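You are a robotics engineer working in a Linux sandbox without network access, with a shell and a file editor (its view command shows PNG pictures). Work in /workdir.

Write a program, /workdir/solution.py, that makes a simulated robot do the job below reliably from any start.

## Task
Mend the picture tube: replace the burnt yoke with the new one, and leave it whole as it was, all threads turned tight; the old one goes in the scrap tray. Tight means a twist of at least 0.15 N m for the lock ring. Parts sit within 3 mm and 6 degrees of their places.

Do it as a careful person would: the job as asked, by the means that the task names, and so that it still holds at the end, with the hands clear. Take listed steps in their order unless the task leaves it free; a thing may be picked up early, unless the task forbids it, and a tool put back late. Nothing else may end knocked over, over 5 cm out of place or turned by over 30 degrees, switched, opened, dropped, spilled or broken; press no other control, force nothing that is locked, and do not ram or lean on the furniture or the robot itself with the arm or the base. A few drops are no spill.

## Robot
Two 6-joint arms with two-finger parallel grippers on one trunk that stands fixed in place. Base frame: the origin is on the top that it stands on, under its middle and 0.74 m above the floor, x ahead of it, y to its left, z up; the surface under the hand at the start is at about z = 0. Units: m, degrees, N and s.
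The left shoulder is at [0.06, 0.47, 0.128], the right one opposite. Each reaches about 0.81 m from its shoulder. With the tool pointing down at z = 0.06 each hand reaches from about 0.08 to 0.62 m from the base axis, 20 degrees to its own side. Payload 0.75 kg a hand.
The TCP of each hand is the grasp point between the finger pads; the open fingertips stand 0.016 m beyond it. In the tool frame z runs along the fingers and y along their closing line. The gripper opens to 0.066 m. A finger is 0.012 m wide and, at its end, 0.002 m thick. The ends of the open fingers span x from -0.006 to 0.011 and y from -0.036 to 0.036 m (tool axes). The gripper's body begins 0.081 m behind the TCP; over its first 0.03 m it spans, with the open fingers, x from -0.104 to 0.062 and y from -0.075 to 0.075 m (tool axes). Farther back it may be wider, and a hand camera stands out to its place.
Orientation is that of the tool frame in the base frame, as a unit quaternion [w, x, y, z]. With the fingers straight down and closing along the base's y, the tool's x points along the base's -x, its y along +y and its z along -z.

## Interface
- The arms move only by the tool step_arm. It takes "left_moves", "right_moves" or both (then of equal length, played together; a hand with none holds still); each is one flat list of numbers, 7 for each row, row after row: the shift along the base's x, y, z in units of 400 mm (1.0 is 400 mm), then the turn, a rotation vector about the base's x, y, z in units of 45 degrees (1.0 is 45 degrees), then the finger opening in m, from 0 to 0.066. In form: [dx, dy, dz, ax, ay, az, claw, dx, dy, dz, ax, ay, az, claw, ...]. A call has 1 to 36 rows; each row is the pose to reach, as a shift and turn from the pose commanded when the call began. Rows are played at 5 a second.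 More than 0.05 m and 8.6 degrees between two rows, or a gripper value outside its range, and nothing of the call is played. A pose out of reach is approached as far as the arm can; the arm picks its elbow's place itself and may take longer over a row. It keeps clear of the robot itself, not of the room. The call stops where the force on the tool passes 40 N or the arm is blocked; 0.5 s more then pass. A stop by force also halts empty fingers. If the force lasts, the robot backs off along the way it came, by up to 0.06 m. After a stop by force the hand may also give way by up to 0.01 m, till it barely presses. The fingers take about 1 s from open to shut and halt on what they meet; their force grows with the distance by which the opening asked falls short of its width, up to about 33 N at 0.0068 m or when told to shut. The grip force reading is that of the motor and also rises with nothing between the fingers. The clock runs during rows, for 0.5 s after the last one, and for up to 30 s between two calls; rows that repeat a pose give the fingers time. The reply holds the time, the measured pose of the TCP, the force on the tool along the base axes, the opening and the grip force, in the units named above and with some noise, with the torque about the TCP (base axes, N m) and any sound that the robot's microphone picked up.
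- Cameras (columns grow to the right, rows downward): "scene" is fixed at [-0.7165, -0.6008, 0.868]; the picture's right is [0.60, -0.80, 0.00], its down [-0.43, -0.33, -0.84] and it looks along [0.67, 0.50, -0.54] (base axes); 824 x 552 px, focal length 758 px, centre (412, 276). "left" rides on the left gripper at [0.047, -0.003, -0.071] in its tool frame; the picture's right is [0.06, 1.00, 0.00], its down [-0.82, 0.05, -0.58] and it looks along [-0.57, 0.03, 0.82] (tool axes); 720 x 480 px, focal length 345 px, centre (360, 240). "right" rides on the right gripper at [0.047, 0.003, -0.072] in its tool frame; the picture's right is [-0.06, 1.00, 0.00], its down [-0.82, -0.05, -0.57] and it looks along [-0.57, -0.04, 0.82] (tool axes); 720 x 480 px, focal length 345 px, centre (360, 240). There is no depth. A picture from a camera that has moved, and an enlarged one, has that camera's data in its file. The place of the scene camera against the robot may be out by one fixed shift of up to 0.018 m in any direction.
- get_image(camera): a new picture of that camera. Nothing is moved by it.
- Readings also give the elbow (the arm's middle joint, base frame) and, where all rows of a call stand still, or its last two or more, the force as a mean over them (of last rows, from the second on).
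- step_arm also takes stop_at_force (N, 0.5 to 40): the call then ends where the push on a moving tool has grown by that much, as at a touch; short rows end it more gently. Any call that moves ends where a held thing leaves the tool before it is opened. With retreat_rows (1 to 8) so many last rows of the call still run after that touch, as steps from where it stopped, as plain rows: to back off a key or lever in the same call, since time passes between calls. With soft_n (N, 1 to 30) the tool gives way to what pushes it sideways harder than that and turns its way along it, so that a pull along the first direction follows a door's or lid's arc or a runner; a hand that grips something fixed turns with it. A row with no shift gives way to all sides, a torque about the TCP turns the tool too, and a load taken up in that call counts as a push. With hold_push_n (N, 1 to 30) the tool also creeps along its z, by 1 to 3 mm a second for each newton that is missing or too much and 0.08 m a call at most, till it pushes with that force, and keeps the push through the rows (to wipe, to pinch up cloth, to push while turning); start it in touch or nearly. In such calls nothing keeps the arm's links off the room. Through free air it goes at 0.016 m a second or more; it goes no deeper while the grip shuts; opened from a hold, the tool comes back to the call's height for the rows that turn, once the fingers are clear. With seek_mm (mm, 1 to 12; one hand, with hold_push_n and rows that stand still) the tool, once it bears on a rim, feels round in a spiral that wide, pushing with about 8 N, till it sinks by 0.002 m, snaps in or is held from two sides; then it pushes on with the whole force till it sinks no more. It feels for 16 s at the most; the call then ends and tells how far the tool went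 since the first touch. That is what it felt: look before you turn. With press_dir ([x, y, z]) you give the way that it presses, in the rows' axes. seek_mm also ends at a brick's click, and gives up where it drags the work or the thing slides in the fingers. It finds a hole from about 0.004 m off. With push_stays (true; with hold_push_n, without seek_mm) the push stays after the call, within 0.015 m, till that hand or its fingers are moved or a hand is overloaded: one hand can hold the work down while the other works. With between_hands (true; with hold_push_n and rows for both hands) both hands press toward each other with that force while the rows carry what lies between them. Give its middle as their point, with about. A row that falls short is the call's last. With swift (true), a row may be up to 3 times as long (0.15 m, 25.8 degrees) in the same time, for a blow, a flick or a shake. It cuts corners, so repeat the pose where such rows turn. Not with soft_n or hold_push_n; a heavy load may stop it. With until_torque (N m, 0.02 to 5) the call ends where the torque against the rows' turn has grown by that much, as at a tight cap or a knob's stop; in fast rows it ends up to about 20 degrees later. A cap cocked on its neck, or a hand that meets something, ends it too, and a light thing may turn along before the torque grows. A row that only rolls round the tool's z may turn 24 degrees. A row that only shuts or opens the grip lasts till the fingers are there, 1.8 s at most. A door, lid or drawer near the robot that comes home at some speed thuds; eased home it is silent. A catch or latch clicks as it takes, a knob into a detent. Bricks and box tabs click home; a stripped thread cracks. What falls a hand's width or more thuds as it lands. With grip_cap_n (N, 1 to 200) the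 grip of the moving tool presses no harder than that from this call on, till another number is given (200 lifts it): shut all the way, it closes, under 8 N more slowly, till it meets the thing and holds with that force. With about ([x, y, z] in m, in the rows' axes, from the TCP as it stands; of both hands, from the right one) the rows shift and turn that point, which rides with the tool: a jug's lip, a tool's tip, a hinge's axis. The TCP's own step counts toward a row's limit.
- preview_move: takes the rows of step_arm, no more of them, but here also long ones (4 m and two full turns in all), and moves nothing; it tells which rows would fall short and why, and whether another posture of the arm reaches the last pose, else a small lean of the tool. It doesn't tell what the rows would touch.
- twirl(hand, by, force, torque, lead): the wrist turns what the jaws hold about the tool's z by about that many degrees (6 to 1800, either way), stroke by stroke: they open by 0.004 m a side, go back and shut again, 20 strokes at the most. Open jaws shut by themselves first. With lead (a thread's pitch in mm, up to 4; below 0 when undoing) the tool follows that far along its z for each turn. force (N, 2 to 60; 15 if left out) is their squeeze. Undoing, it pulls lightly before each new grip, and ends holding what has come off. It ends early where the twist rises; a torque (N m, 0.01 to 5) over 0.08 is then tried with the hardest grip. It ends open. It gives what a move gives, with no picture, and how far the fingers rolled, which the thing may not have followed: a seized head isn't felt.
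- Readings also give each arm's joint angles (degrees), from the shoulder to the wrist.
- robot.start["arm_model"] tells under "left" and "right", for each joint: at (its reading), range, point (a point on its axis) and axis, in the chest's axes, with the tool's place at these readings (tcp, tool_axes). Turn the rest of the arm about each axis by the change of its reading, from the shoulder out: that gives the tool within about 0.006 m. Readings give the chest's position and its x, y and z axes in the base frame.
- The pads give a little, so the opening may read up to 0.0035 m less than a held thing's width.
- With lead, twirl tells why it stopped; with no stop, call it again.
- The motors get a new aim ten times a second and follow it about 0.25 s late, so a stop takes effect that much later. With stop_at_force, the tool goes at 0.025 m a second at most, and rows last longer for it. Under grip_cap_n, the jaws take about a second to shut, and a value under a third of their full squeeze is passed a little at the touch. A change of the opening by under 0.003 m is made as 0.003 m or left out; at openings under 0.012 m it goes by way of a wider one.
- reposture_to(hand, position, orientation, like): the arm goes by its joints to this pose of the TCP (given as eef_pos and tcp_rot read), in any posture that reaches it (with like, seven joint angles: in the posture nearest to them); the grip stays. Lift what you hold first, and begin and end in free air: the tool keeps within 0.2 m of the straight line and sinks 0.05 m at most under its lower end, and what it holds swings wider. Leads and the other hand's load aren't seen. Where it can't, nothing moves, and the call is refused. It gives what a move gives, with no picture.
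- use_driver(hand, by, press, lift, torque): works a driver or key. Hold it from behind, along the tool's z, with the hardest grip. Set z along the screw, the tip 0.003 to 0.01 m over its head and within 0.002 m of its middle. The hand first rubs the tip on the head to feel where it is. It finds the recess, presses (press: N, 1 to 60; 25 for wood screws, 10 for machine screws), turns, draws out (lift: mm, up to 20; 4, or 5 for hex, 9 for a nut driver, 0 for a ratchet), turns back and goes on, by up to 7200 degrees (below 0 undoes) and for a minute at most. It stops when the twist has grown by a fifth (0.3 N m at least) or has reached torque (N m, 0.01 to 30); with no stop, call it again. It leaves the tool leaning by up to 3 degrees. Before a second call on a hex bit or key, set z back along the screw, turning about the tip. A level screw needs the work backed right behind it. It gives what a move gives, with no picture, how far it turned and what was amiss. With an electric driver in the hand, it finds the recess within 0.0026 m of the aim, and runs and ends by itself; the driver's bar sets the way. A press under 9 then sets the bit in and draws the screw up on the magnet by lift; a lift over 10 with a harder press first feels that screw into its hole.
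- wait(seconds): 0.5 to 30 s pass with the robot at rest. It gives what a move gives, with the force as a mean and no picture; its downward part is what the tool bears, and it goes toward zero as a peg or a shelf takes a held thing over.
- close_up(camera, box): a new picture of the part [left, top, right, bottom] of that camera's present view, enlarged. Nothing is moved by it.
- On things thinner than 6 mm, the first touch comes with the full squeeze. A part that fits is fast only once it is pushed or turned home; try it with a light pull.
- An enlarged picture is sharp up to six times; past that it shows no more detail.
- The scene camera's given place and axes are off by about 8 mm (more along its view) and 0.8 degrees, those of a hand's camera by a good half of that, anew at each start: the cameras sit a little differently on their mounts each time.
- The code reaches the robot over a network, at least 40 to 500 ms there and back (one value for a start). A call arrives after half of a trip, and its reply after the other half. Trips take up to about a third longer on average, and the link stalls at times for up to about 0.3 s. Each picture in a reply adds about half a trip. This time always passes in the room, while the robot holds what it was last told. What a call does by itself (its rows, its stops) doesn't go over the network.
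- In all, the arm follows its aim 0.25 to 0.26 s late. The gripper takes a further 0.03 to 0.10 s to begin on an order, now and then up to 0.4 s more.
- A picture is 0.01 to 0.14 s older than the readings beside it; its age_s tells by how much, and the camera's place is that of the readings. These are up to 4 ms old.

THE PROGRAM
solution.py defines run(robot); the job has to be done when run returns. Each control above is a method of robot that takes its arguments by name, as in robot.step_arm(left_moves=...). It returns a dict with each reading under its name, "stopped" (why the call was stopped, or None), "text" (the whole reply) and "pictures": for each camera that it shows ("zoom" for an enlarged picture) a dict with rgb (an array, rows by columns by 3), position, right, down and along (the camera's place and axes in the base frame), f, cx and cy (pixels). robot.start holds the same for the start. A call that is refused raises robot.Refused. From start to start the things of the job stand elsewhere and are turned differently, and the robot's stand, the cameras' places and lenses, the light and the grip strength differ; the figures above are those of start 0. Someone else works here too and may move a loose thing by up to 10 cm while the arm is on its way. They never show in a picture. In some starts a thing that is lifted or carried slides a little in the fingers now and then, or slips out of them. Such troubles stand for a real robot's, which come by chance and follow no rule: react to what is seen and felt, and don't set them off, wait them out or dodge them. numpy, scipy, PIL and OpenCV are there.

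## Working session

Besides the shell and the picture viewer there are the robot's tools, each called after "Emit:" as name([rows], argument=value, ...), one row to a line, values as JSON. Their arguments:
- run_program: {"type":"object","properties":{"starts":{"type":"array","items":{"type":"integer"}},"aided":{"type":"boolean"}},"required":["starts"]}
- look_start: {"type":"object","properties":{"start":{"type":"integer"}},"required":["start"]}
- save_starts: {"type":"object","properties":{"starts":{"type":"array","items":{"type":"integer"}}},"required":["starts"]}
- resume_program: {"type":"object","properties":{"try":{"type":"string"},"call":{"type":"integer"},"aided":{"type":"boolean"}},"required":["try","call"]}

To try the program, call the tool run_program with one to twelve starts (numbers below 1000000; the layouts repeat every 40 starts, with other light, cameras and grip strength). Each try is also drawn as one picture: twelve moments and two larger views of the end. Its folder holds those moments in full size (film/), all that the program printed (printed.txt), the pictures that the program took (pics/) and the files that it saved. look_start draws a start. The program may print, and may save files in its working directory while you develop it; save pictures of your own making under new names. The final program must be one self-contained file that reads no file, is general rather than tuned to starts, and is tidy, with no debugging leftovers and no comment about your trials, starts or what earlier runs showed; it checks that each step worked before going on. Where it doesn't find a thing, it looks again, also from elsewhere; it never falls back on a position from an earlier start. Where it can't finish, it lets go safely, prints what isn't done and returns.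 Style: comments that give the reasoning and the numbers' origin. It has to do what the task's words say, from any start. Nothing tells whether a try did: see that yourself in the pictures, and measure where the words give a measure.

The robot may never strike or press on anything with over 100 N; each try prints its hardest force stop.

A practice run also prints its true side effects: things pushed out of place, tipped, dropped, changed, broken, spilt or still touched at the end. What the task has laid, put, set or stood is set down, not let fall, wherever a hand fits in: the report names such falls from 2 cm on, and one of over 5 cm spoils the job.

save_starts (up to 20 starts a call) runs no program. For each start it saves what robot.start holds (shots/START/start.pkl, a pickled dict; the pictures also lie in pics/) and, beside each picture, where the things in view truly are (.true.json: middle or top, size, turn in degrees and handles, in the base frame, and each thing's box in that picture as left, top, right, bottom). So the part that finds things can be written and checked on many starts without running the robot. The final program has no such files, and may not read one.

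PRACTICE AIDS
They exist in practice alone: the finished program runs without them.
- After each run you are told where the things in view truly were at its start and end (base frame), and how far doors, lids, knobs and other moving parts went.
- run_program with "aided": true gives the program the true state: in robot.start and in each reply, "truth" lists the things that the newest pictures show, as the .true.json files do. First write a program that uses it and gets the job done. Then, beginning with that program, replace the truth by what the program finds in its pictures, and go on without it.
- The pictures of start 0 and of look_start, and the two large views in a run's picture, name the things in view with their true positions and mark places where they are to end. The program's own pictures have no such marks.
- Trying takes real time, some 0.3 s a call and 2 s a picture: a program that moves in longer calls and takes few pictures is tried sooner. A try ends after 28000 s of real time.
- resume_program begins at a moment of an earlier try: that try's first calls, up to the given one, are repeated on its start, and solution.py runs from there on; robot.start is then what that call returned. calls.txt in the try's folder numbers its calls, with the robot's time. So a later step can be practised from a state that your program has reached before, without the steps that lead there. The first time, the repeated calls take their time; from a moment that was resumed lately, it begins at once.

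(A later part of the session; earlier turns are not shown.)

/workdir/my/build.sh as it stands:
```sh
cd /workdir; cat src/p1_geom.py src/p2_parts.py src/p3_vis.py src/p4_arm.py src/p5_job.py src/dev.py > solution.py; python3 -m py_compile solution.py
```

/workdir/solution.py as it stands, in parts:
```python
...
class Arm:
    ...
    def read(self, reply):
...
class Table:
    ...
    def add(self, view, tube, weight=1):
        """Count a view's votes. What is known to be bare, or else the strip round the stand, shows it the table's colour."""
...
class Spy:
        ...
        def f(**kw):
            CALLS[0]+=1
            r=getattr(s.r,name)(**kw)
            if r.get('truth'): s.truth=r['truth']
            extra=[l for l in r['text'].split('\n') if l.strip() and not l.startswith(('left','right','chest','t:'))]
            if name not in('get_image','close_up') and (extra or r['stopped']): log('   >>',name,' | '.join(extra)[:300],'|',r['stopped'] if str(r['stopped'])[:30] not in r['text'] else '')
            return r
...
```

```bash
cd /workdir && cat src/p1_geom.py src/p2_parts.py src/p3_vis.py
```

```text
import copy

import cv2
import numpy as np
from scipy.optimize import least_squares
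from scipy.spatial.transform import Rotation

MM = 0.001
inv, norm = np.linalg.inv, np.linalg.norm


class Trouble(Exception):
    """The job cannot go on."""


class Mishap(Trouble):
    """A step went wrong in a way that a fresh look and a new try can mend."""


# ---------------------------------------------------------------- geometry

def turn(vector_deg):
    return Rotation.from_rotvec(vector_deg, degrees=True).as_matrix()


def turn_of(R):
    return Rotation.from_matrix(R).as_rotvec(degrees=True)


def frame(p=(0, 0, 0), R=np.eye(3)):
    T = np.eye(4)
    T[:3, :3], T[:3, 3] = R, p
    return T


def upright(p=(0, 0, 0), yaw=0):
    return frame(p, turn([0, 0, yaw]))


def raised(T, mm):
    return frame([0, 0, mm * MM]) @ T


def about(point, R):
    return frame(point - R @ point, R)


def apply(T, points):
    return np.asarray(points) @ T[:3, :3].T + T[:3, 3]


def at_height(T, z):
    return frame([T[0, 3], T[1, 3], z], T[:3, :3])


def toward(deg):
    return np.array([np.cos(np.radians(deg)), np.sin(np.radians(deg)), 0])


def yaw_of(T):
    return np.degrees(np.arctan2(T[1, 0] - T[0, 1], T[0, 0] + T[1, 1]))


def tilt_of(T):
    return np.degrees(np.arccos(np.clip(T[2, 2], -1, 1)))


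def wrap(deg, period=360):
    return (deg + period / 2) % period - period / 2


def gap(A, B):
    """Shift (m) and turn (degrees) that lead from pose B to pose A."""
    return np.r_[A[:3, 3] - B[:3, 3], turn_of(A[:3, :3] @ B[:3, :3].T)]


def disc(radius, z, sides=48):
    a = np.arange(sides) * 2 * np.pi / sides
    return np.column_stack([radius * np.cos(a), radius * np.sin(a), np.full(sides, z)]) * MM


def drum(radius, z0, z1, top_radius=None, sides=48):
    return np.vstack([disc(radius, z0, sides), disc(top_radius or radius, z1, sides)])


def box(x0, x1, y0, y1, z0, z1):
    return np.array([[x, y, z] for x in (x0, x1) for y in (y0, y1) for z in (z0, z1)]) * MM


def screen_outline(a, b, power, z):
    """A superellipse, the shape of the tube's rim."""
    unit = disc(1, 0, 64)[:, :2] / MM
    unit /= np.sum(np.abs(unit) ** power, axis=1, keepdims=True) ** (1 / power)
    return np.column_stack([unit * [a, b], np.full(len(unit), z)]) * MM


def placed(model, T):
    return [(apply(T, points), tone) for points, tone in model]


# ---------------------------------------------------------------- the things

# A model is a list of convex solids from the bottom up, each with the tone that sets it off from what is
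# behind it (None: it only hides things). Sizes are in mm, measured in pictures. Every part has its foot
# at z = 0 and sits on the tube unturned, the tabs along x and the yellow terminals toward -y.

class Part:
    def __init__(self, name, model, seat, symmetry, cues, grip=None, marks=()):
        self.name, self.model, self.symmetry = name, model, symmetry
        self.seat = seat      # height of its foot on the tube
        self.cues = cues      # (tone, circle on the part, circle beside it), each circle as (radius, height)
        self.marks = marks    # the solids that tell how it is turned
        self.grip = grip      # (height of the fingertips, width there, headings of the hand; None: any)
        points = np.vstack([p for p, _ in model]) / MM
        self.height, self.radius = points[:, 2].max(), norm(points[:, :2], axis=1).max()


def magnet_ring(colour, seat):
    model = [(box(17, 24.8, -3.6, 3.6, 2.4, 5.5), colour), (box(-24.8, -17, -3.6, 3.6, 2.4, 5.5), colour),
             (drum(18.9, 0, 8), colour)]
    return Part(colour + ' ring', model, seat, 180, [(colour, (15, 8), (29, 4))], (3.5, 37, (0, 180)), marks=(0, 1))


TERMINAL = (box(-9.8, 9.8, -25.2, -20.4, 20, 35), 'yellow')
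COLLAR_GRIP = (39.5, 30, None)
BURNT_YOKE = Part('burnt yoke', [(drum(28, 0, 5), 'dark'), TERMINAL, (drum(21.5, 35.2, 38), 'dark wood'), (disc(15, 44), None)],
                  85, 360, [('dark', (17, 38), (42, 10))], COLLAR_GRIP, marks=(1,))
NEW_YOKE = Part('new yoke', [(drum(27.6, 5, 33, 16), 'copper'), TERMINAL, (drum(21.5, 35.2, 38), 'light'),
                             (disc(15, 44), 'bright'), (disc(10.85, 44), 'black')],
                85, 360, [('black', (6, 44), (15, 44)), ('copper', (24, 8), (38, 0))], COLLAR_GRIP, marks=(1,))
RINGS = [magnet_ring('red', 129), magnet_ring('green', 137), magnet_ring('blue', 145)]
LOCK_RING = Part('lock ring', [(drum(17.5, 0, 12, sides=12), 'white grey')], 153, 30,
                 [('grey', (14, 12), (27, 6))], (4.5, 33.5, range(15, 360, 30)))
BOARD = Part('neck board', [(drum(13, 0, 11), None), (box(-23, 23, -23, 23, 11.4, 13), 'green'),
                            (box(-5.8, 5.8, -21.9, -16.3, 13, 16.2), 'yellow'), (box(-13, 13, -11, 15, 23.9, 24), 'light')],
             174, 360, [('green', (20, 13), (37, 13)), ('green', (20, 13), (6, 24))], (15, 27, (90, 270)), marks=(2,))
TRAY = Part('scrap tray', [(box(-64.3, 64.3, -57.6, 57.6, 0, 30), 'red')], None, 180, [('red', (45, 15), (95, 15))])
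TRAY_FLOOR = 4

STAND = ([(box(-100, 100, -85.2, 85.2, 0, 10), 'wood')]
         + [(apply(upright([75 * x * MM, 61 * y * MM, 0], 45 * x * y), box(-12, 12, -7, 7, 10, 40)), None)
            for x in (-1, 1) for y in (-1, 1)]
         + [(np.vstack([screen_outline(71.25, 56.2, 5.26, 42), disc(30, 85)]), 'dark')])
NECK_TOP = 184


def neck_above(z):
    """The glass from this height up, with the pin base and its key."""
    return [(np.vstack([drum(10.4, z, 169.6), disc(8, 174)]), None),
            (np.vstack([drum(6.85, 174, 181.7), disc(4.5, NECK_TOP)]), 'black'),
            (box(-1.8, 1.8, -8.5, -6, 174, 180.6), 'white')]


def tube_model(parts, unsure=None):
    """The tube with these parts on it. A part that may not sit right only hides things."""
    model = STAND + [(points, None if part is unsure else tone)
                     for part in parts for points, tone in placed(part.model, raised(np.eye(4), part.seat))]
    return model if BOARD in parts else model + neck_above(max([85] + [p.seat + p.height for p in parts]))



OLD_STACK = [BURNT_YOKE, *RINGS, LOCK_RING, BOARD]
NEW_STACK = [NEW_YOKE, *RINGS, LOCK_RING, BOARD]
TUBE = Part('picture tube', tube_model(OLD_STACK), None, 360, [('dark', (45, 55), (135, 0)), ('wood', (84, 10), (135, 0))],
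            marks=[k for k, (_, tone) in enumerate(tube_model(OLD_STACK)) if tone == 'yellow'])

# ---------------------------------------------------------------- seeing

# How much a colour is of a tone, from the logarithms of red, green and blue, so that the light's
# strength drops out. Each is scaled to grow by about 1 across a clear edge of that tone.
TONES = {
    'red': lambda r, g, b: (r - np.maximum(g, b)) / 0.4,
    'green': lambda r, g, b: (g - np.maximum(r, b)) / 0.2,
    'blue': lambda r, g, b: (b - np.maximum(r, g)) / 0.3,
    'yellow': lambda r, g, b: (np.minimum(r, g) - b + g / 2) / 0.5,
    'copper': lambda r, g, b: (r - g) / 0.3,
    'wood': lambda r, g, b: (r - b) / 0.15,
    'grey': lambda r, g, b: (b - r) / 0.08,
    'white': lambda r, g, b: np.minimum(np.minimum(r, g), b) / 0.25,
    'bright': lambda r, g, b: (r + g + b) / 3 / 0.1,
    'light': lambda r, g, b: (r + g + b) / 3 / 0.3,
    'dark': lambda r, g, b: -(r + g + b) / 3 / 0.4,
    'black': lambda r, g, b: -(r + g + b) / 3 / 0.6,
}


def contrast(inner, outer, tones):
    """From 0 to 1, how much more the inner colours than the outer ones are of (any one of) these tones."""
    inner, outer = (np.moveaxis(np.log(rgb + 10), -1, 0) for rgb in (inner, outer))
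    return np.clip(np.max([TONES[tone](*inner) - TONES[tone](*outer) for tone in tones.split()], axis=0), 0, 1)


class View:
    """A picture, the pose of its camera, and the solids (fingers, a held part) that hide some of it."""

    def __init__(self, picture, pose=None, cover=()):
        self.rgb = cv2.GaussianBlur(picture['rgb'].astype(np.float32), (0, 0), 0.8)
        self.pose, self.cover = pose, list(cover)
        self.f = picture['f']
        self.centre = np.array([picture['cx'], picture['cy']]) - 0.5
        self.size = np.array(self.rgb.shape[1::-1])

    def behind(self, solids):
        """The same view with more in the way."""
        view = copy.copy(self)
        view.cover = self.cover + list(solids)
        return view

    def project(self, points, pose=None):
        pose = self.pose if pose is None else pose
        q = (np.asarray(points) - pose[:3, 3]) @ pose[:3, :3]
        return self.f * q[..., :2] / np.maximum(q[..., 2:], 0.005) + self.centre

    def on_level(self, pixel, z):
        ray = self.pose[:3, :3] @ np.r_[(pixel - self.centre) / self.f, 1]
        return self.pose[:3, 3] + ray * (z - self.pose[2, 3]) / min(ray[2], -0.01)

    def inside(self, pixels):
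        return np.all((pixels > 4) & (pixels < self.size - 5), axis=-1)

    def pick(self, image, pixels):
        ij = np.clip(np.round(pixels), 0, self.size - 1).astype(int)
        return image[ij[..., 1], ij[..., 0]]

    def silhouette(self, solids, margin=0, mask=None):
        mask = np.zeros(self.size[::-1], np.uint8) if mask is None else mask
        for points in solids:
            hull = cv2.convexHull(np.round(np.clip(self.project(points), -5000, 5000)).astype(np.int32))
            cv2.fillConvexPoly(mask, hull, 1)
            if margin:
                cv2.polylines(mask, [hull], True, 1, 2 * margin + 1)
        return mask


def outline(view, model, T):
    """Points on the visible outlines of a model's solids: (solid's number, model points, normals in the picture)."""
    hidden = view.silhouette(view.cover, 2)
    solids = placed(model, T)
    for k in reversed(range(len(model))):
        points, tone = model[k]
        if tone:
            pixels = view.project(solids[k][0])
            a = cv2.convexHull(pixels.astype(np.float32), returnPoints=False)[:, 0]
            b = np.roll(a, -1)
            side = pixels[b] - pixels[a]
            length = norm(side, axis=1) + 1e-9
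            ends = np.cumsum(length)
            along = np.arange(1, ends[-1], np.clip(ends[-1] / 60, 2, 6))
            e = np.searchsorted(ends, along)
            share = 1 - (ends[e] - along) / length[e]
            P = points[a[e]] + (points[b[e]] - points[a[e]]) * share[:, None]
            N = np.column_stack([side[e, 1], -side[e, 0]]) / length[e, None]
            at = view.project(apply(T, P))
            # There is no edge where a solid lies in front of another of its own tone.
            alike = view.silhouette([p for p, t in solids[:k] if t == tone])
            seen = view.inside(at) & (view.pick(hidden, at) == 0) & (view.pick(alike, at + 1.5 * N) == 0)
            if seen.any():
                yield k, P[seen], N[seen]
        view.silhouette([solids[k][0]], 2, hidden)


def find_edges(view, pixels, normals, tone, reach):
    """Along each normal, the nearest clear edge that has the tone on its inner side: (offsets, clearness)."""
    s = np.arange(-np.ceil(reach) - 3, np.ceil(reach) + 4)
    grid = (pixels[:, None] + normals[:, None] * s[:, None]).astype(np.float32)
    rgb = cv2.remap(view.rgb, grid[..., 0], grid[..., 1], cv2.INTER_LINEAR, borderMode=cv2.BORDER_REPLICATE)
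    slope = norm(rgb[:, 2:] - rgb[:, :-2], axis=2) / 2
    mid = slope[:, 1:-1]
    clear = (mid >= slope[:, :-2]) * (mid >= slope[:, 2:]) * mid / (mid + 3)
    clear *= contrast(rgb[:, :-4], rgb[:, 4:], tone)
    best = np.argmax(clear * np.exp(-0.5 * (s[2:-2] / (1.2 * reach)) ** 2), axis=1)
    rows = np.arange(len(best))
    before, top, after = (slope[rows, best + k] for k in range(3))
    between = np.clip(0.5 * (before - after) / np.minimum(before - 2 * top + after, -1e-6), -0.5, 0.5)
    return s[2:-2][best] + between, clear[rows, best]


class Match:
    """A model fitted to a view's edges, starting at pose T, which is trusted to sd_mm and sd_deg.

    The search narrows through the given reaches (pixels). The result is the pose, and the outline
    points that found their edge.
    """

    def __init__(self, view, model, T, sd_mm, sd_deg, reaches=(10, 6, 4, 2.5), pivot=None):
        self.view, self.pose, self.share, self.hits = view, T, 0.0, np.zeros(len(model), int)
        self.tried = np.zeros(len(model), int)
        prior = 1 / np.r_[np.broadcast_to(sd_mm, 3) * MM, np.broadcast_to(sd_deg, 3)] ** 2
        pivot = T[:3, 3] if pivot is None else pivot
        x = np.zeros(6)

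        def moved(x):
            return frame(x[:3]) @ about(pivot, turn(x[3:])) @ T

        for reach in reaches:
            found = []
            for k, P, N in outline(view, model, moved(x)):
                at = view.project(apply(moved(x), P))
                offset, clear = find_edges(view, at, N, model[k][1], reach)
                found.append((np.full(len(P), k), P, N, at + N * offset[:, None], clear))
            if not found:
                return
            solid, self.points, self.normals, self.edges, clear = map(np.concatenate, zip(*found))
            for scale in (reach / 2, reach / 3, reach / 4):
                r = self.misses(moved(x))
                J = np.column_stack([(self.misses(moved(x + d)) - r) / 1e-5 for d in np.eye(6) * 1e-5])
                w = clear * (clear > 0.2) / (1 + (r / scale) ** 2) ** 2 / max(2.0, scale) ** 2
                x -= np.linalg.solve(J.T @ (J * w[:, None]) + np.diag(prior), J.T @ (w * r) + prior * x)
        self.pose = moved(x)
        # An edge counts within 1.5 pixels, or within the 0.5 mm to which the models are true.
        distance = norm(apply(self.pose, self.points) - view.pose[:3, 3], axis=1)
        good = (np.abs(self.misses(self.pose)) < np.maximum(1.5, 0.5 * MM * view.f / distance)) & (clear > 0.3)
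        self.points, self.normals, self.edges = self.points[good], self.normals[good], self.edges[good]
        self.share = good.mean()
        self.tried = np.bincount(solid, minlength=len(model))
        self.hits = np.bincount(solid[good], minlength=len(model))

    def misses(self, T, camera=None):
        return np.sum((self.view.project(apply(T, self.points), camera) - self.edges) * self.normals, axis=1)


def level(T):
    return upright(T[:3, 3], yaw_of(T))


def narrowing(view, T, mm):
    """Reaches for a Match that may begin this far off."""
    first = max(4, mm * MM * view.f / norm(T[:3, 3] - view.pose[:3, 3]))
    return np.geomspace(first, 2.5, int(np.log(first / 2.5) / 0.45) + 2)


def best_of(matches):
    return max(matches, key=lambda match: match.hits.sum() * match.share, default=None)


def convincing(match, part):
    marks = list(part.marks)
    return (match.share > 0.6 and match.hits.sum() > 20
            and (not marks or match.hits[marks].sum() >= max(5, 0.55 * match.tried[marks].sum())))


def match_standing(view, part, T, mm=6):
    """Fit a part that stands upright near pose T; if it is not turned as T says, try every turn."""
    def fit(T):
        return Match(view, part.model, T, (mm, mm, 2), (0.7, 0.7, 10), narrowing(view, T, mm))

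    match = fit(T)
    if not (convincing(match, part) and match.share > 0.8):
        # Steps of 20 degrees move a tab or terminal by no more than the search reaches.
        match = max((fit(T @ upright(yaw=yaw)) for yaw in np.arange(0, part.symmetry, min(20, part.symmetry / 3))),
                    key=lambda match: (convincing(match, part), match.hits.sum() * match.share))
    return match if convincing(match, part) else None


def likely_places(view, part, z, around, radius):
    """Where a part may stand with its foot at height z, by its colours alone: the best few places."""
    steps = np.arange(-radius, radius, max(3, part.radius / 8) * MM)
    grid = np.stack(np.meshgrid(around[0] + steps, around[1] + steps, z), axis=-1)[:, :, 0]
    hidden = view.silhouette(view.cover, 2)
    score = 0
    for tone, inner, outer in part.cues:
        a, b = (view.project(grid[:, :, None] + disc(*circle, 12)) for circle in (inner, outer))
        seen = view.inside(a) & view.inside(b) & (view.pick(hidden, a) == 0) & (view.pick(hidden, b) == 0)
        hits = contrast(view.pick(view.rgb, a), view.pick(view.rgb, b), tone) * seen
        score = score + hits.sum(axis=-1) / np.maximum(seen.sum(axis=-1), 9) / len(part.cues)
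    score = cv2.GaussianBlur(score, (0, 0), 1)
    places = []
    while len(places) < 4 and score.max() > 0.4:
        places.append(grid[np.unravel_index(score.argmax(), score.shape)])
        score[norm(grid - places[-1], axis=-1) < part.radius * MM] = 0
    return places


def search(view, part, around, radius, z=0.0):
    """Matches of a part that stands upright within a radius of a place, the best first."""
    matches = [match_standing(view, part, frame(p)) for p in likely_places(view, part, z, around, radius)]
    return sorted(filter(None, matches), key=lambda match: -match.share)


def search_tube(view):
    """Match the whole tube with a camera that may still be 6 degrees out: first its stand, then its turn."""
    places = likely_places(view, TUBE, 0, view.pose[:3, 3], 0.6)[:2]
    stand = best_of(Match(view, STAND, upright(p, yaw), 25, (3, 3, 15), narrowing(view, frame(p), 45))
                    for p in places for yaw in range(0, 180, 30))
    match = stand and best_of(Match(view, TUBE.model, stand.pose @ upright(yaw=yaw), 8, 3, narrowing(view, stand.pose, mm))
                              for yaw in range(0, 360, 90) for mm in (8, 20))
    return match if match and match.share > 0.7 and convincing(match, TUBE) else None


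def bare_table(view, samples):
    """Mask of the pixels that show bare table: smooth stretches of its colour that hold one of the sample points."""
    logs = np.log(cv2.GaussianBlur(view.rgb, (0, 0), 1.2) + 10)
    slope = norm(np.concatenate(np.gradient(logs, axis=(0, 1)), axis=2), axis=2)
    # Shadows fade by under 2 % a pixel; outlines, print and the table's edge are steeper.
    smooth = (slope < 0.035) & (view.silhouette(view.cover, 2) == 0) & (view.rgb.min(axis=2) > 50)
    pixels = view.project(samples)
    pixels = pixels[view.inside(pixels) & view.pick(smooth, pixels)]
    if len(pixels) < 5:
        return np.zeros_like(smooth)

    def stretches(mask):
        _, labels = cv2.connectedComponents(cv2.erode(mask.astype(np.uint8), np.ones((3, 3))), connectivity=4)
        counts = np.bincount(view.pick(labels, pixels), minlength=labels.max() + 1)
        return (counts >= 3)[labels] & (labels > 0)

    # The table is warmer in colour than the floor and the leaflet, but not where the picture is burnt out.
    warmth = logs[..., :2].mean(axis=2) - logs[..., 2]
    glare = np.clip((view.rgb.max(axis=2) - 235) / 15, 0, 1)
    plain = stretches(smooth) & (glare == 0)
    if plain.sum() > 500:
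        off = warmth - np.percentile(warmth[plain], 65)
        smooth &= (off < 0.08) & (off > -0.075 - 0.2 * glare)
    return cv2.dilate(stretches(smooth).astype(np.uint8), np.ones((5, 5))) > 0
```

```bash
cd /workdir && cat > my/names.py <<'E'
import sys,symtable,builtins,ast
src=open(sys.argv[1]).read()
top=symtable.symtable(src,'s','exec')
defined={s.get_name() for s in top.get_symbols() if s.is_assigned() or s.is_imported() or s.is_namespace()}|set(dir(builtins))
used=set()
def walk(t):
    for s in t.get_symbols():
        if s.is_global() and s.is_referenced():
            used.add(s.get_name())
            if s.get_name() not in defined: print('UNDEF',t.get_name(),s.get_name())
        if t.get_type()=='function' and s.is_local() and s.is_assigned() and not s.is_referenced() and s.get_name()!='_' and not any(s.get_name() in [x.get_name() for x in c.get_symbols()] for c in t.get_children()): print('unused local',t.get_name(),s.get_name())
    for c in t.get_children(): walk(c)
walk(top)
for s in top.get_symbols():
    if s.is_referenced(): used.add(s.get_name())
print('unused globals',[s.get_name() for s in top.get_symbols() if s.get_name() not in used])
tree=ast.parse(src)
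attrs={n.attr for n in ast.walk(tree) if isinstance(n,ast.Attribute) and isinstance(n.ctx,ast.Load)}
stored={n.attr for n in ast.walk(tree) if isinstance(n,ast.Attribute) and isinstance(n.ctx,ast.Store)}
meth={f.name for c in tree.body if isinstance(c,ast.ClassDef) for f in c.body if isinstance(f,ast.FunctionDef)}
print('unused methods',[m for m in meth if m not in attrs and not m.startswith('__')],'unused attrs',stored-attrs)
for n in ast.walk(tree):
    if isinstance(n,ast.Attribute) and isinstance(n.value,ast.Name) and n.value.id in('self','arm','view','match','part','job') and n.attr not in meth|stored: print('unknown attr',n.value.id,n.attr,n.lineno)
E
bash my/build.sh; python3 my/names.py solution.py; cat my/last.sh my/show.sh my/resume.py
```

```text
unused local travel at
unused local matches model
unused local get_bearings radius
unused local search_table room
unused local note name
unused globals ['time', '_']
unused methods ['on_level'] unused attrs {'__init__'}
cd /workdir; R=${1:-$(ls -d runs/* | tail -1)}; echo $R; grep -v -e ' follow ' -e '  feel [0-9-]' $R/log.txt | tr -s ' ' | sed 's/\[ /[/g;s/ \]/]/g;s/array//g' | cut -c1-${W:-190}
# show.sh 'start regex' [run]
cd /workdir; W=${W:-150} bash my/last.sh $2 | sed -n "1p;/$1/,\$p" | sed 's/tube \(0\.[0-9]*\) \[[^]]*\]/tube \1/;s/[(),]//g;s/ last truth//' | grep -v -e '^ File' -e '^ [~^]'
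import sys,pickle,zlib,base64,os
os.system('bash /workdir/my/build.sh')
S=pickle.load(open(sys.argv[1]+'/S.pkl','rb'))[int(sys.argv[2])]
open('/workdir/solution.py','a').write("import zlib,base64\nRESUME=pickle.loads(zlib.decompress(base64.b64decode(%r)))\n"%base64.b64encode(zlib.compress(pickle.dumps(S))))
```

Emit:
run_program(starts=[1,2,3,9,10,13,14,15,16,22,24,36], aided=true)

```text
start 1: the program ran to its end; ended at 1296 s after 631 calls; force stops 0; side effects: none; picture: runs/021_start1/film.png
truly, at the start (base frame, m): new yoke middle [0.046, -0.125, 0.022], turned 114.0 degrees; red magnet ring middle [0.17, -0.1, 0.133], turned -90.0 degrees; green magnet ring middle [0.17, -0.1, 0.141], turned -90.0 degrees; blue magnet ring middle [0.17, -0.1, 0.149], turned -90.0 degrees; lock ring middle [0.17, -0.1, 0.159], turned -90.0 degrees; neck board middle [0.17, -0.1, 0.186], turned -90.0 degrees; burnt yoke middle [0.17, -0.1, 0.107], turned -90.0 degrees; scrap top [0.09, 0.23, 0.004], turned -90.0 degrees; leaflet middle [0.468, -0.013, 0.133], turned -97.0 degrees; green peg middle [0.37, 0.24, 0.008], turned -169.0 degrees; wire reel middle [0.585, 0.42, 0.015], turned -86.0 degrees
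truly, at the end (base frame, m): new yoke middle [0.17, -0.1, 0.107], turned -90.0 degrees; red magnet ring middle [0.17, -0.099, 0.133], turned -91.0 degrees; green magnet ring middle [0.17, -0.099, 0.141], turned -91.0 degrees; blue magnet ring middle [0.17, -0.1, 0.149], turned -91.0 degrees; lock ring middle [0.17, -0.1, 0.159], turned -85.0 degrees; neck board middle [0.17, -0.1, 0.186], turned -90.0 degrees; burnt yoke middle [0.079, 0.225, 0.026], turned 136.0 degrees; scrap top [0.09, 0.23, 0.004], turned -90.0 degrees; green peg middle [0.37, 0.24, 0.008], turned -169.0 degrees; parts carton middle [0.585, -0.5, 0.03], turned -88.0 degrees; wire reel middle [0.585, 0.42, 0.015], turned -86.0 degrees
Trying again: the new yoke is not where it was.
Trying again: the neck board does not go onto the neck.
Trying again: the burnt yoke does not stand where it was put.
Giving up: the burnt yoke is not to be found.
Not done: the burnt yoke is not in the scrap tray.

start 2: the program ran to its end; ended at 365 s after 169 calls; force stops 0; side effects: pt lock is still touched; picture: runs/021_start2/film.png
truly, at the start (base frame, m): new yoke middle [0.2, -0.24, 0.022], turned 168.0 degrees; red magnet ring middle [0.17, -0.1, 0.133], turned -90.0 degrees; green magnet ring middle [0.17, -0.1, 0.141], turned -90.0 degrees; blue magnet ring middle [0.17, -0.1, 0.149], turned -90.0 degrees; lock ring middle [0.17, -0.1, 0.159], turned -90.0 degrees; neck board middle [0.17, -0.1, 0.186], turned -90.0 degrees; burnt yoke middle [0.17, -0.1, 0.107], turned -90.0 degrees; scrap top [0.09, 0.23, 0.004], turned -90.0 degrees; leaflet middle [0.382, -0.206, 0.133], turned -85.0 degrees; green peg middle [0.37, 0.24, 0.008], turned -169.0 degrees; wire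 reel middle [0.585, 0.42, 0.015], turned -86.0 degrees
truly, at the end (base frame, m): new yoke middle [0.2, -0.24, 0.022], turned 168.0 degrees; red magnet ring middle [0.17, -0.1, 0.133], turned -84.0 degrees; green magnet ring middle [0.17, -0.1, 0.141], turned -84.0 degrees; blue magnet ring middle [0.17, -0.1, 0.149], turned -84.0 degrees; lock ring middle [0.172, -0.089, 0.324], turned 28.0 degrees; neck board middle [0.046, -0.275, 0.012], turned 0.0 degrees; burnt yoke middle [0.17, -0.1, 0.107], turned -84.0 degrees; scrap top [0.09, 0.23, 0.004], turned -90.0 degrees; leaflet middle [0.382, -0.206, 0.133], turned -85.0 degrees; green peg middle [0.37, 0.24, 0.008], turned -169.0 degrees; wire reel middle [0.585, 0.42, 0.015], turned -86.0 degrees
Trying again: the right arm does not reach the place.
Trying again: the right arm does not reach the place.
Trying again: the right arm does not reach the place.
Trying again: the right arm does not reach the place.
Trying again: the right arm does not reach the place.
Trying again: the right arm does not reach the place.
Trying again: the right arm does not reach the place.
Trying again: the right arm does not reach the place.
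Trying again: the right arm does not reach the place.
Trying again: the right arm does not reach the place.
Trying again: the right arm does not reach the place.
Trying again: the right arm does not reach the place.
Giving up: the right arm does not reach the place.
Giving up: the right arm does not reach the place.
Not done: the new yoke is not fitted; the red ring is not fitted; the green ring is not fitted; the blue ring is not fitted; the lock ring is not fitted; the neck board is not fitted; the burnt yoke is not in the scrap tray.

start 3: the program ran to its end; ended at 527 s after 175 calls; force stops 0; side effects: none; picture: runs/021_start3/film.png
truly, at the start (base frame, m): new yoke middle [0.159, -0.234, 0.022], turned -56.0 degrees; red magnet ring middle [0.17, -0.1, 0.133], turned -90.0 degrees; green magnet ring middle [0.17, -0.1, 0.141], turned -90.0 degrees; blue magnet ring middle [0.17, -0.1, 0.149], turned -90.0 degrees; lock ring middle [0.17, -0.1, 0.159], turned -90.0 degrees; neck board middle [0.17, -0.1, 0.186], turned -90.0 degrees; burnt yoke middle [0.17, -0.1, 0.107], turned -90.0 degrees; scrap top [0.09, 0.23, 0.004], turned -90.0 degrees; leaflet middle [0.419, -0.2, 0.133], turned -95.0 degrees; green peg middle [0.37, 0.24, 0.008], turned -169.0 degrees; wire reel middle [0.585, 0.42, 0.015], turned -86.0 degrees
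truly, at the end (base frame, m): new yoke middle [0.159, -0.234, 0.022], turned -56.0 degrees; red magnet ring middle [0.17, -0.1, 0.133], turned -90.0 degrees; green magnet ring middle [0.17, -0.1, 0.141], turned -90.0 degrees; blue magnet ring middle [0.17, -0.1, 0.149], turned -90.0 degrees; lock ring middle [0.17, -0.1, 0.159], turned -90.0 degrees; neck board middle [0.17, -0.1, 0.187], turned -79.0 degrees; burnt yoke middle [0.17, -0.1, 0.107], turned -90.0 degrees; scrap top [0.09, 0.23, 0.004], turned -90.0 degrees; leaflet middle [0.419, -0.2, 0.133], turned -95.0 degrees; parts carton middle [0.585, -0.5, 0.03], turned -88.0 degrees; wire reel middle [0.585, 0.42, 0.015], turned -86.0 degrees
Trying again: the fingers missed the neck board.
Giving up: the neck board is not to be found.
Not done: the new yoke is not fitted; the red ring is not fitted; the green ring is not fitted; the blue ring is not fitted; the lock ring is not fitted; the neck board is not fitted; the burnt yoke is not in the scrap tray.

start 9: the program ran to its end; ended at 838 s after 345 calls; force stops 0; side effects: none; picture: runs/021_start9/film.png
truly, at the start (base frame, m): new yoke middle [0.087, -0.249, 0.022], turned 49.0 degrees; red magnet ring middle [0.17, -0.1, 0.133], turned -90.0 degrees; green magnet ring middle [0.17, -0.1, 0.141], turned -90.0 degrees; blue magnet ring middle [0.17, -0.1, 0.149], turned -90.0 degrees; lock ring middle [0.17, -0.1, 0.159], turned -90.0 degrees; neck board middle [0.17, -0.1, 0.186], turned -90.0 degrees; burnt yoke middle [0.17, -0.1, 0.107], turned -90.0 degrees; leaflet middle [0.416, -0.16, 0.133], turned -79.0 degrees; green peg middle [0.37, 0.24, 0.008], turned -169.0 degrees; wire reel middle [0.585,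 0.42, 0.015], turned -86.0 degrees
truly, at the end (base frame, m): new yoke middle [0.087, -0.249, 0.022], turned 49.0 degrees; red magnet ring middle [0.262, -0.524, 0.004], turned 151.0 degrees; green magnet ring middle [0.348, -0.484, 0.004], turned -179.0 degrees; blue magnet ring middle [0.273, -0.443, 0.004], turned 151.0 degrees; lock ring middle [0.256, -0.372, 0.006], turned -106.0 degrees; neck board middle [0.21, -0.297, 0.012], turned -15.0 degrees; burnt yoke middle [0.127, 0.077, 0.022], turned -60.0 degrees; green peg middle [0.37, 0.24, 0.008], turned -169.0 degrees; leaflet middle [0.416, -0.16, 0.133], turned -79.0 degrees; parts carton middle [0.585, -0.5, 0.03], turned -88.0 degrees; wire reel middle [0.585, 0.42, 0.015], turned -86.0 degrees
Trying again: the new yoke is not where it was.
Trying again: the new yoke is not where it was.
Trying again: the new yoke is not where it was.
Trying again: the new yoke is not where it was.
Trying again: the new yoke is not where it was.
Trying again: the new yoke is not where it was.
Trying again: the new yoke is not where it was.
Trying again: the new yoke is not where it was.
Trying again: the new yoke is not where it was.
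Trying again: the new yoke is not where it was.
Trying again: the new yoke is not where it was.
Trying again: the new yoke is not where it was.
Giving up: the new yoke is not where it was.
Not done: the new yoke is not fitted; the red ring is not fitted; the green ring is not fitted; the blue ring is not fitted; the lock ring is not fitted; the neck board is not fitted; the burnt yoke is not in the scrap tray.

start 10: the program ran to its end; ended at 1212 s after 560 calls; force stops 1, the hardest at 40 N; side effects: none; picture: runs/021_start10/film.png
truly, at the start (base frame, m): new yoke middle [0.155, -0.236, 0.022], turned -69.0 degrees; red magnet ring middle [0.17, -0.1, 0.133], turned -90.0 degrees; green magnet ring middle [0.17, -0.1, 0.141], turned -90.0 degrees; blue magnet ring middle [0.17, -0.1, 0.149], turned -90.0 degrees; lock ring middle [0.17, -0.1, 0.159], turned -90.0 degrees; neck board middle [0.17, -0.1, 0.186], turned -90.0 degrees; burnt yoke middle [0.17, -0.1, 0.107], turned -90.0 degrees; scrap top [0.09, 0.23, 0.004], turned -90.0 degrees; leaflet middle [0.393, -0.196, 0.133], turned -101.0 degrees; green peg middle [0.37, 0.24, 0.008], turned -169.0 degrees; wire reel middle [0.585, 0.42, 0.015], turned -86.0 degrees
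truly, at the end (base frame, m): new yoke middle [0.17, -0.1, 0.107], turned -91.0 degrees; red magnet ring middle [0.171, -0.1, 0.133], turned -91.0 degrees; green magnet ring middle [0.17, -0.099, 0.141], turned -89.0 degrees; blue magnet ring middle [0.171, -0.1, 0.149], turned -90.0 degrees; lock ring middle [0.17, -0.1, 0.159], turned -104.0 degrees; neck board middle [0.17, -0.1, 0.186], turned -91.0 degrees; burnt yoke middle [0.09, 0.229, 0.026], turned -120.0 degrees; scrap top [0.09, 0.23, 0.004], turned -90.0 degrees; leaflet middle [0.393, -0.196, 0.133], turned -101.0 degrees; green peg middle [0.37, 0.24, 0.008], turned -169.0 degrees; parts carton middle [0.585, -0.5, 0.03], turned -88.0 degrees; wire reel middle [0.585, 0.42, 0.015], turned -86.0 degrees
Trying again: the green ring does not go onto the neck.
The picture tube is mended.

start 13: the program ran to its end; ended at 1414 s after 673 calls; force stops 0; side effects: pt yoke old was dropped, not set down; picture: runs/021_start13/film.png
truly, at the start (base frame, m): new yoke middle [0.121, -0.246, 0.022], turned -111.0 degrees; red magnet ring middle [0.17, -0.1, 0.133], turned -90.0 degrees; green magnet ring middle [0.17, -0.1, 0.141], turned -90.0 degrees; blue magnet ring middle [0.17, -0.1, 0.149], turned -90.0 degrees; lock ring middle [0.17, -0.1, 0.159], turned -90.0 degrees; neck board middle [0.17, -0.1, 0.186], turned -90.0 degrees; burnt yoke middle [0.17, -0.1, 0.107], turned -90.0 degrees; scrap top [0.09, 0.23, 0.004], turned -90.0 degrees; leaflet middle [0.418, -0.121, 0.133], turned -74.0 degrees; green peg middle [0.37, 0.24, 0.008], turned -169.0 degrees; wire reel middle [0.585, 0.42, 0.015], turned -86.0 degrees
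truly, at the end (base frame, m): new yoke middle [0.17, -0.101, 0.107], turned -90.0 degrees; red magnet ring middle [0.17, -0.1, 0.133], turned -90.0 degrees; green magnet ring middle [0.17, -0.1, 0.141], turned -90.0 degrees; blue magnet ring middle [0.171, -0.1, 0.149], turned -91.0 degrees; lock ring middle [0.17, -0.1, 0.159], turned -87.0 degrees; neck board middle [0.17, -0.1, 0.186], turned -90.0 degrees; burnt yoke middle [0.204, 0.27, 0.025], turned -171.0 degrees; scrap top [0.089, 0.23, 0.004], turned -90.0 degrees; green peg middle [0.37, 0.24, 0.008], turned -169.0 degrees; parts carton middle [0.585, -0.5, 0.03], turned -88.0 degrees; leaflet middle [0.418, -0.121, 0.133], turned -74.0 degrees; wire reel middle [0.585, 0.42, 0.015], turned -86.0 degrees
Trying again: the blue ring slipped out of the fingers.
Trying again: the blue ring slipped out of the fingers.
Trying again: the burnt yoke is not where it was.
Trying again: the burnt yoke slipped out of the fingers.
Giving up: the burnt yoke is not to be found.
Not done: the burnt yoke is not in the scrap tray.

start 14: the program ran to its end; ended at 1143 s after 439 calls; force stops 0; side effects: none; picture: runs/021_start14/film.png
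truly, at the start (base frame, m): new yoke middle [0.2, -0.257, 0.022], turned -2.0 degrees; red magnet ring middle [0.17, -0.1, 0.133], turned -90.0 degrees; green magnet ring middle [0.17, -0.1, 0.141], turned -90.0 degrees; blue magnet ring middle [0.17, -0.1, 0.149], turned -90.0 degrees; lock ring middle [0.17, -0.1, 0.159], turned -90.0 degrees; neck board middle [0.17, -0.1, 0.186], turned -90.0 degrees; burnt yoke middle [0.17, -0.1, 0.107], turned -90.0 degrees; scrap top [0.09, 0.23, 0.004], turned -90.0 degrees; leaflet middle [0.465, -0.133, 0.133], turned -73.0 degrees; green peg middle [0.37, 0.24, 0.008], turned -169.0 degrees; wire reel middle [0.585, 0.42, 0.015], turned -86.0 degrees
truly, at the end (base frame, m): new yoke middle [0.203, -0.263, 0.022], turned -16.0 degrees; red magnet ring middle [0.261, -0.466, 0.004], turned -180.0 degrees; green magnet ring middle [0.325, -0.415, 0.004], turned 165.0 degrees; blue magnet ring middle [0.255, -0.37, 0.004], turned -150.0 degrees; lock ring middle [0.039, -0.279, 0.006], turned -109.0 degrees; neck board middle [0.323, -0.31, 0.012], turned 15.0 degrees; burnt yoke middle [0.075, 0.074, 0.022], turned -135.0 degrees; scrap top [0.09, 0.23, 0.004], turned -90.0 degrees; green peg middle [0.37, 0.24, 0.008], turned -169.0 degrees; parts carton middle [0.585, -0.5, 0.03], turned -88.0 degrees; wire reel middle [0.585, 0.42, 0.015], turned -86.0 degrees
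Trying again: the new yoke slipped out of the fingers.
Trying again: the new yoke is not where it was.
Trying again: the new yoke is not where it was.
Trying again: the new yoke is not where it was.
Trying again: the new yoke is not where it was.
Trying again: the new yoke is not where it was.
Trying again: the new yoke is not where it was.
Trying again: the new yoke is not where it was.
Trying again: the new yoke is not where it was.
Trying again: the new yoke is not where it was.
Trying again: the new yoke is not where it was.
Trying again: the new yoke is not where it was.
Giving up: the new yoke is not where it was.
Not done: the new yoke is not fitted; the red ring is not fitted; the green ring is not fitted; the blue ring is not fitted; the lock ring is not fitted; the neck board is not fitted; the burnt yoke is not in the scrap tray.

start 15: the program ran to its end; ended at 781 s after 334 calls; force stops 0; side effects: pt red is still touched; picture: runs/021_start15/film.png
truly, at the start (base frame, m): new yoke middle [0.227, 0.232, 0.022], turned -47.0 degrees; red magnet ring middle [0.13, 0.0, 0.133], turned 90.0 degrees; green magnet ring middle [0.13, 0.0, 0.141], turned 90.0 degrees; blue magnet ring middle [0.13, 0.0, 0.149], turned 90.0 degrees; lock ring middle [0.13, 0.0, 0.159], turned 90.0 degrees; neck board middle [0.13, 0.0, 0.186], turned 90.0 degrees; burnt yoke middle [0.13, 0.0, 0.107], turned 90.0 degrees; scrap top [0.21, -0.33, 0.004], turned 90.0 degrees; scrap tray middle [0.21, -0.33, 0.015], turned 90.0 degrees
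truly, at the end (base frame, m): new yoke middle [0.13, -0.001, 0.107], turned 89.0 degrees; red magnet ring middle [-0.067, 0.108, 0.326], turned 42.0 degrees; green magnet ring middle [-0.046, 0.247, 0.004], turned 135.0 degrees; blue magnet ring middle [0.032, 0.261, 0.004], turned 90.0 degrees; lock ring middle [-0.004, 0.197, 0.006], turned 87.0 degrees; neck board middle [0.088, 0.193, 0.012], turned 30.0 degrees; burnt yoke middle [0.212, -0.33, 0.026], turned 75.0 degrees; scrap top [0.21, -0.33, 0.004], turned 90.0 degrees; leaflet middle [-0.169, -0.076, 0.133], turned 91.0 degrees; scrap tray middle [0.21, -0.33, 0.015], turned 90.0 degrees
Trying again: the green ring slipped out of the fingers.
Trying again: a move was refused (row 1 steps farther than a row can; nothing moved).
Trying again: a move was refused (row 1 steps farther than a row can; nothing moved).
Trying again: a move was refused (row 1 steps farther than a row can; nothing moved).
Trying again: a move was refused (row 1 steps farther than a row can; nothing moved).
Trying again: a move was refused (row 2 steps farther than a row can; nothing moved).
Trying again: a move was refused (row 2 steps farther than a row can; nothing moved).
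Trying again: a move was refused (row 1 steps farther than a row can; nothing moved).
Trying again: a move was refused (row 1 steps farther than a row can; nothing moved).
Trying again: a move was refused (row 1 steps farther than a row can; nothing moved).
Trying again: a move was refused (row 1 steps farther than a row can; nothing moved).
Trying again: a move was refused (row 1 steps farther than a row can; nothing moved).
Giving up: a move was refused (row 1 steps farther than a row can; nothing moved).
Giving up: a move was refused (row 1 steps farther than a row can; nothing moved).
Not done: the red ring is not fitted; the green ring is not fitted; the blue ring is not fitted; the lock ring is not fitted; the neck board is not fitted.

start 16: the program ran to its end; ended at 1414 s after 708 calls; force stops 0; side effects: none; picture: runs/021_start16/film.png
truly, at the start (base frame, m): new yoke middle [0.127, -0.343, 0.022], turned 41.0 degrees; red magnet ring middle [0.17, -0.1, 0.133], turned -90.0 degrees; green magnet ring middle [0.17, -0.1, 0.141], turned -90.0 degrees; blue magnet ring middle [0.17, -0.1, 0.149], turned -90.0 degrees; lock ring middle [0.17, -0.1, 0.159], turned -90.0 degrees; neck board middle [0.17, -0.1, 0.186], turned -90.0 degrees; burnt yoke middle [0.17, -0.1, 0.107], turned -90.0 degrees; scrap top [0.09, 0.23, 0.004], turned -90.0 degrees; green peg middle [0.37, 0.24, 0.008], turned -169.0 degrees; wire reel middle [0.585, 0.42, 0.015], turned -86.0 degrees; leaflet middle [0.394, -0.062, 0.133], turned -101.0 degrees
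truly, at the end (base frame, m): new yoke middle [0.169, -0.1, 0.107], turned -91.0 degrees; red magnet ring middle [0.17, -0.099, 0.133], turned -90.0 degrees; green magnet ring middle [0.17, -0.1, 0.141], turned -91.0 degrees; blue magnet ring middle [0.17, -0.1, 0.149], turned -91.0 degrees; lock ring middle [0.17, -0.1, 0.159], turned -85.0 degrees; neck board middle [0.17, -0.1, 0.186], turned -90.0 degrees; burnt yoke middle [0.08, 0.219, 0.026], turned -89.0 degrees; scrap top [0.09, 0.23, 0.004], turned -90.0 degrees; green peg middle [0.37, 0.24, 0.008], turned -169.0 degrees; parts carton middle [0.585, -0.5, 0.03], turned -88.0 degrees; wire reel middle [0.585, 0.42, 0.015], turned -86.0 degrees
Trying again: the blue ring does not go onto the neck.
Trying again: the lock ring does not go onto the neck.
Trying again: the fingers missed the burnt yoke.
Trying again: the burnt yoke is not where it was.
Trying again: the burnt yoke does not stand where it was put.
Giving up: the burnt yoke is not to be found.
Not done: the burnt yoke is not in the scrap tray.

start 22: the program ran to its end; ended at 896 s after 347 calls; force stops 0; side effects: none; picture: runs/021_start22/film.png
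truly, at the start (base frame, m): new yoke middle [0.273, 0.251, 0.022], turned -129.0 degrees; red magnet ring middle [0.13, 0.0, 0.133], turned 90.0 degrees; green magnet ring middle [0.13, 0.0, 0.141], turned 90.0 degrees; blue magnet ring middle [0.13, 0.0, 0.149], turned 90.0 degrees; lock ring middle [0.13, 0.0, 0.159], turned 90.0 degrees; neck board middle [0.13, 0.0, 0.186], turned 90.0 degrees; burnt yoke middle [0.13, 0.0, 0.107], turned 90.0 degrees; scrap top [0.21, -0.33, 0.004], turned 90.0 degrees; scrap tray middle [0.21, -0.33, 0.015], turned 90.0 degrees
truly, at the end (base frame, m): new yoke middle [0.273, 0.251, 0.022], turned -129.0 degrees; red magnet ring middle [0.276, 0.15, 0.004], turned 60.0 degrees; green magnet ring middle [0.154, 0.288, 0.004], turned 122.0 degrees; blue magnet ring middle [0.075, 0.268, 0.004], turned 91.0 degrees; lock ring middle [0.041, 0.198, 0.006], turned 42.0 degrees; neck board middle [0.13, 0.197, 0.012], turned 18.0 degrees; burnt yoke middle [0.207, -0.326, 0.026], turned 80.0 degrees; scrap top [0.209, -0.329, 0.004], turned 90.0 degrees; scrap tray middle [0.209, -0.329, 0.015], turned 90.0 degrees
Trying again: the burnt yoke does not stand where it was put.
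Giving up: the burnt yoke is not to be found.
Not done: the new yoke is not fitted; the red ring is not fitted; the green ring is not fitted; the blue ring is not fitted; the lock ring is not fitted; the neck board is not fitted; the burnt yoke is not in the scrap tray.

start 24: the program ran to its end; ended at 1301 s after 648 calls; force stops 0; side effects: none; picture: runs/021_start24/film.png
truly, at the start (base frame, m): new yoke middle [0.202, -0.231, 0.022], turned 28.0 degrees; red magnet ring middle [0.17, -0.1, 0.133], turned -90.0 degrees; green magnet ring middle [0.17, -0.1, 0.141], turned -90.0 degrees; blue magnet ring middle [0.17, -0.1, 0.149], turned -90.0 degrees; lock ring middle [0.17, -0.1, 0.159], turned -90.0 degrees; neck board middle [0.17, -0.1, 0.186], turned -90.0 degrees; burnt yoke middle [0.17, -0.1, 0.107], turned -90.0 degrees; scrap top [0.09, 0.23, 0.004], turned -90.0 degrees; leaflet middle [0.425, -0.147, 0.133], turned -102.0 degrees; green peg middle [0.37, 0.24, 0.008], turned -169.0 degrees; wire reel middle [0.585, 0.42, 0.015], turned -86.0 degrees
truly, at the end (base frame, m): new yoke middle [0.17, -0.099, 0.107], turned -90.0 degrees; red magnet ring middle [0.17, -0.099, 0.133], turned -91.0 degrees; green magnet ring middle [0.17, -0.1, 0.141], turned -91.0 degrees; blue magnet ring middle [0.17, -0.1, 0.149], turned -90.0 degrees; lock ring middle [0.17, -0.1, 0.159], turned -124.0 degrees; neck board middle [0.17, -0.1, 0.186], turned -90.0 degrees; burnt yoke middle [0.092, 0.227, 0.026], turned -135.0 degrees; scrap top [0.09, 0.23, 0.004], turned -90.0 degrees; green peg middle [0.37, 0.24, 0.008], turned -169.0 degrees; parts carton middle [0.585, -0.5, 0.03], turned -88.0 degrees; leaflet middle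 [0.425, -0.147, 0.133], turned -102.0 degrees; wire reel middle [0.585, 0.42, 0.015], turned -86.0 degrees
Trying again: the red ring slipped out of the fingers.
Trying again: the green ring does not go onto the neck.
Trying again: the blue ring slipped out of the fingers.
Trying again: the neck board is not where it was.
Trying again: the burnt yoke is not where it was.
Trying again: the fingers missed the burnt yoke.
Trying again: the fingers missed the burnt yoke.
The picture tube is mended.

start 36: the program ran to its end; ended at 840 s after 343 calls; force stops 0; side effects: none; picture: runs/021_start36/film.png
truly, at the start (base frame, m): new yoke middle [0.257, 0.324, 0.022], turned 144.0 degrees; red magnet ring middle [0.13, 0.0, 0.133], turned 90.0 degrees; green magnet ring middle [0.13, 0.0, 0.141], turned 90.0 degrees; blue magnet ring middle [0.13, 0.0, 0.149], turned 90.0 degrees; lock ring middle [0.13, 0.0, 0.159], turned 90.0 degrees; neck board middle [0.13, 0.0, 0.186], turned 90.0 degrees; burnt yoke middle [0.13, 0.0, 0.107], turned 90.0 degrees; scrap top [0.21, -0.33, 0.004], turned 90.0 degrees; scrap tray middle [0.21, -0.33, 0.015], turned 90.0 degrees
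truly, at the end (base frame, m): new yoke middle [0.257, 0.324, 0.022], turned 144.0 degrees; red magnet ring middle [-0.015, 0.247, 0.004], turned 106.0 degrees; green magnet ring middle [0.07, 0.262, 0.004], turned 91.0 degrees; blue magnet ring middle [0.219, 0.198, 0.004], turned 121.0 degrees; lock ring middle [0.04, 0.196, 0.006], turned 90.0 degrees; neck board middle [0.13, 0.198, 0.012], turned 15.0 degrees; burnt yoke middle [0.2, -0.322, 0.026], turned 76.0 degrees; scrap top [0.21, -0.33, 0.004], turned 90.0 degrees; scrap tray middle [0.21, -0.33, 0.015], turned 90.0 degrees
Trying again: the burnt yoke does not stand where it was put.
Giving up: the burnt yoke is not to be found.
Not done: the new yoke is not fitted; the red ring is not fitted; the green ring is not fitted; the blue ring is not fitted; the lock ring is not fitted; the neck board is not fitted; the burnt yoke is not in the scrap tray.
```

```bash
cd /workdir && ls runs | tail -13 && cat > my/ctx.sh <<'E'
# ctx.sh run regex before after [max]
cd /workdir; W=${W:-170} bash my/last.sh runs/$1 | sed 's/tube \(0\.[0-9]*\) \[[^]]*\]/tube \1/;s/[(),]//g;s/ last truth//' | grep -v -e '^ File' -e '^ [~^]' | grep -E -m ${5:-1} -B$3 -A$4 "$2"
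E
bash my/ctx.sh 021_start1 '!!!' 8 8 4
```

```text
020_start0
021_start1
021_start10
021_start13
021_start14
021_start15
021_start16
021_start2
021_start22
021_start24
021_start3
021_start36
021_start9
[237] load burnt yoke 0.95 [39 30 56 0] [41 31 59 0] [-0.4 -0.7 0.1 -0.9 0.9 -0.1] 
[241] feel ends -2.3 [-0.5 1.6 0.2 0. 0.1] F [0.4 12.1 -1.3]
[243] feel ends 9.8 [-1.5 -0.2 -0.1 -0. 0.1] F [1.1 7.1 15.6]
[246] loose burnt yoke '0.81' [28 39 47 0] [-0.2 -0.5 0.2 -0.6 0.3 -1.2]
[246] * set down burnt yoke [96.3 74.8 2.] -121.4 w 65.9 | [0.095 0.076] 0.0 -121.0 0
[246] === on new yoke right
[246] grip new yoke cost 0.52 heading -170
[249] loose new yoke None
[249] !!! the new yoke is not where it was
[249] * mishap new yoke None None w 65.9 | [0.046 -0.125] 0.0 114.0 0
[253] === track new yoke
[255] loose new yoke '0.92' [28 6 50 26 31] [0.2 1.4 -0.2 -0.1 0.  -0.6]
[255] * tracked new yoke [47.9 -125.6 -0.6] 114.8 w 65.9 | [0.046 -0.125] 0.0 114.0 0
[255] === on new yoke right
[255] grip new yoke cost 0.53 heading -170
[257] loose new yoke '0.93' [31 22 60 60 60] [-0.8 -1.3 1.  0.1 0.3 -0.6]
[257] settle 0 [0.7 -1. -4.3 0.2 0. -0.8]
--
[453] loose neck board '0.92' [0 88 59 49] [-0.1 -0.3 0.3 -0.1 0.  -0.1]
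[455] settle 2 [0.3 0.3 0.4 -0.1 -0. -0.]
[456] * gripped neck board [175.6 -299.3 -0.7] -45.1 w 26.9 | [0.176 -0.298] 0.0 -45.0 0
[459] load neck board 0.91 [0 55 59 29] [0 55 60 43] [0.2 -0. 0.4 -0.1 -0.2 0.1] 
[459] tube 0.87 [-0.3 0.1 -0. -0. -0.1 0.]
[466] settle 5 [-0.4 -0.5 0.5 0.1 -0.2 0.1]
[466] * over neck neck board [172.3 -100.6 188.] -89.9 w 26.9 | [0.17 -0.1] 0.188 -90.0 0
[470] feel ends 2.1 [0. 0. -0.1 0.1 -0.] F [1.3 8.4 3.1]
[470] !!! the neck board does not go onto the neck
[470] * mishap neck board None None w 26.9 | [0.17 -0.1] 0.18 -90.0 0
[473] feel ends -1.1 [-1.3 -0.1 -0.1 0.3 -0.] F [0.2 -0.5 -4.1]
[475] spot [290.0 -290.0 0.04]
[477] load neck board 0.72 [0 55 58 1] [0 55 60 43] [-0. -0.1 -0.1 -0.2 0.1 -0.1] 
[482] feel ends -1.2 [-0.3 -0.1 0. 0.2 0.1] F [1.4 0.7 3.5]
[485] feel ends 7.4 [-1.2 -0.3 -0.2 0.3 0.3] F [-2.3 -0.5 19.4]
[488] loose neck board '0.76' [0 77 60 13] [-0.  -0.1 -0.4 -0.1 0.  0.1]
[488] * set down neck board [291.3 -289.7 -1.1] -120.1 w 65.8 | [0.291 -0.289] 0.0 -120.0 0
--
[525] settle 1 [0.7 -0.5 0.6 -0.1 0. -0.2]
[526] * gripped burnt yoke [93.8 76.6 0.3] -121.8 w 28.6 | [0.095 0.076] 0.0 -121.0 0
[529] load burnt yoke 0.95 [36 34 47 0] [37 36 50 0] [-0.3 -0.1 0.2 0.9 0.7 0.1] 
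[529] loose scrap tray '0.73' [40] [-1.8 1.6 0.  -0.  0.  0.5]
[534] feel ends -0.0 [-0.3 -0.3 -0. 0.1 -0.1] F [-0.9 -0.4 2.2]
[537] feel ends 8.9 [-0.8 0. 0.2 0.2 -0.1] F [1.5 1.6 9.6]
[540] loose burnt yoke None
[540] * set down burnt yoke [93.3 230.6 4.9] 135.1 w 65.6 | [0.079 0.225] 0.004 136.0 0
[540] !!! the burnt yoke does not stand where it was put
[540] * mishap burnt yoke None None w 65.6 | [0.079 0.225] 0.004 136.0 0
[544] === track burnt yoke
[546] loose burnt yoke None
[625] GIVE UP Traceback most recent call last:
 stage
 self.step
 self.track_downself.arm self.part
 self.findpart sortedself.arms key=lambda other: other is not arm
```

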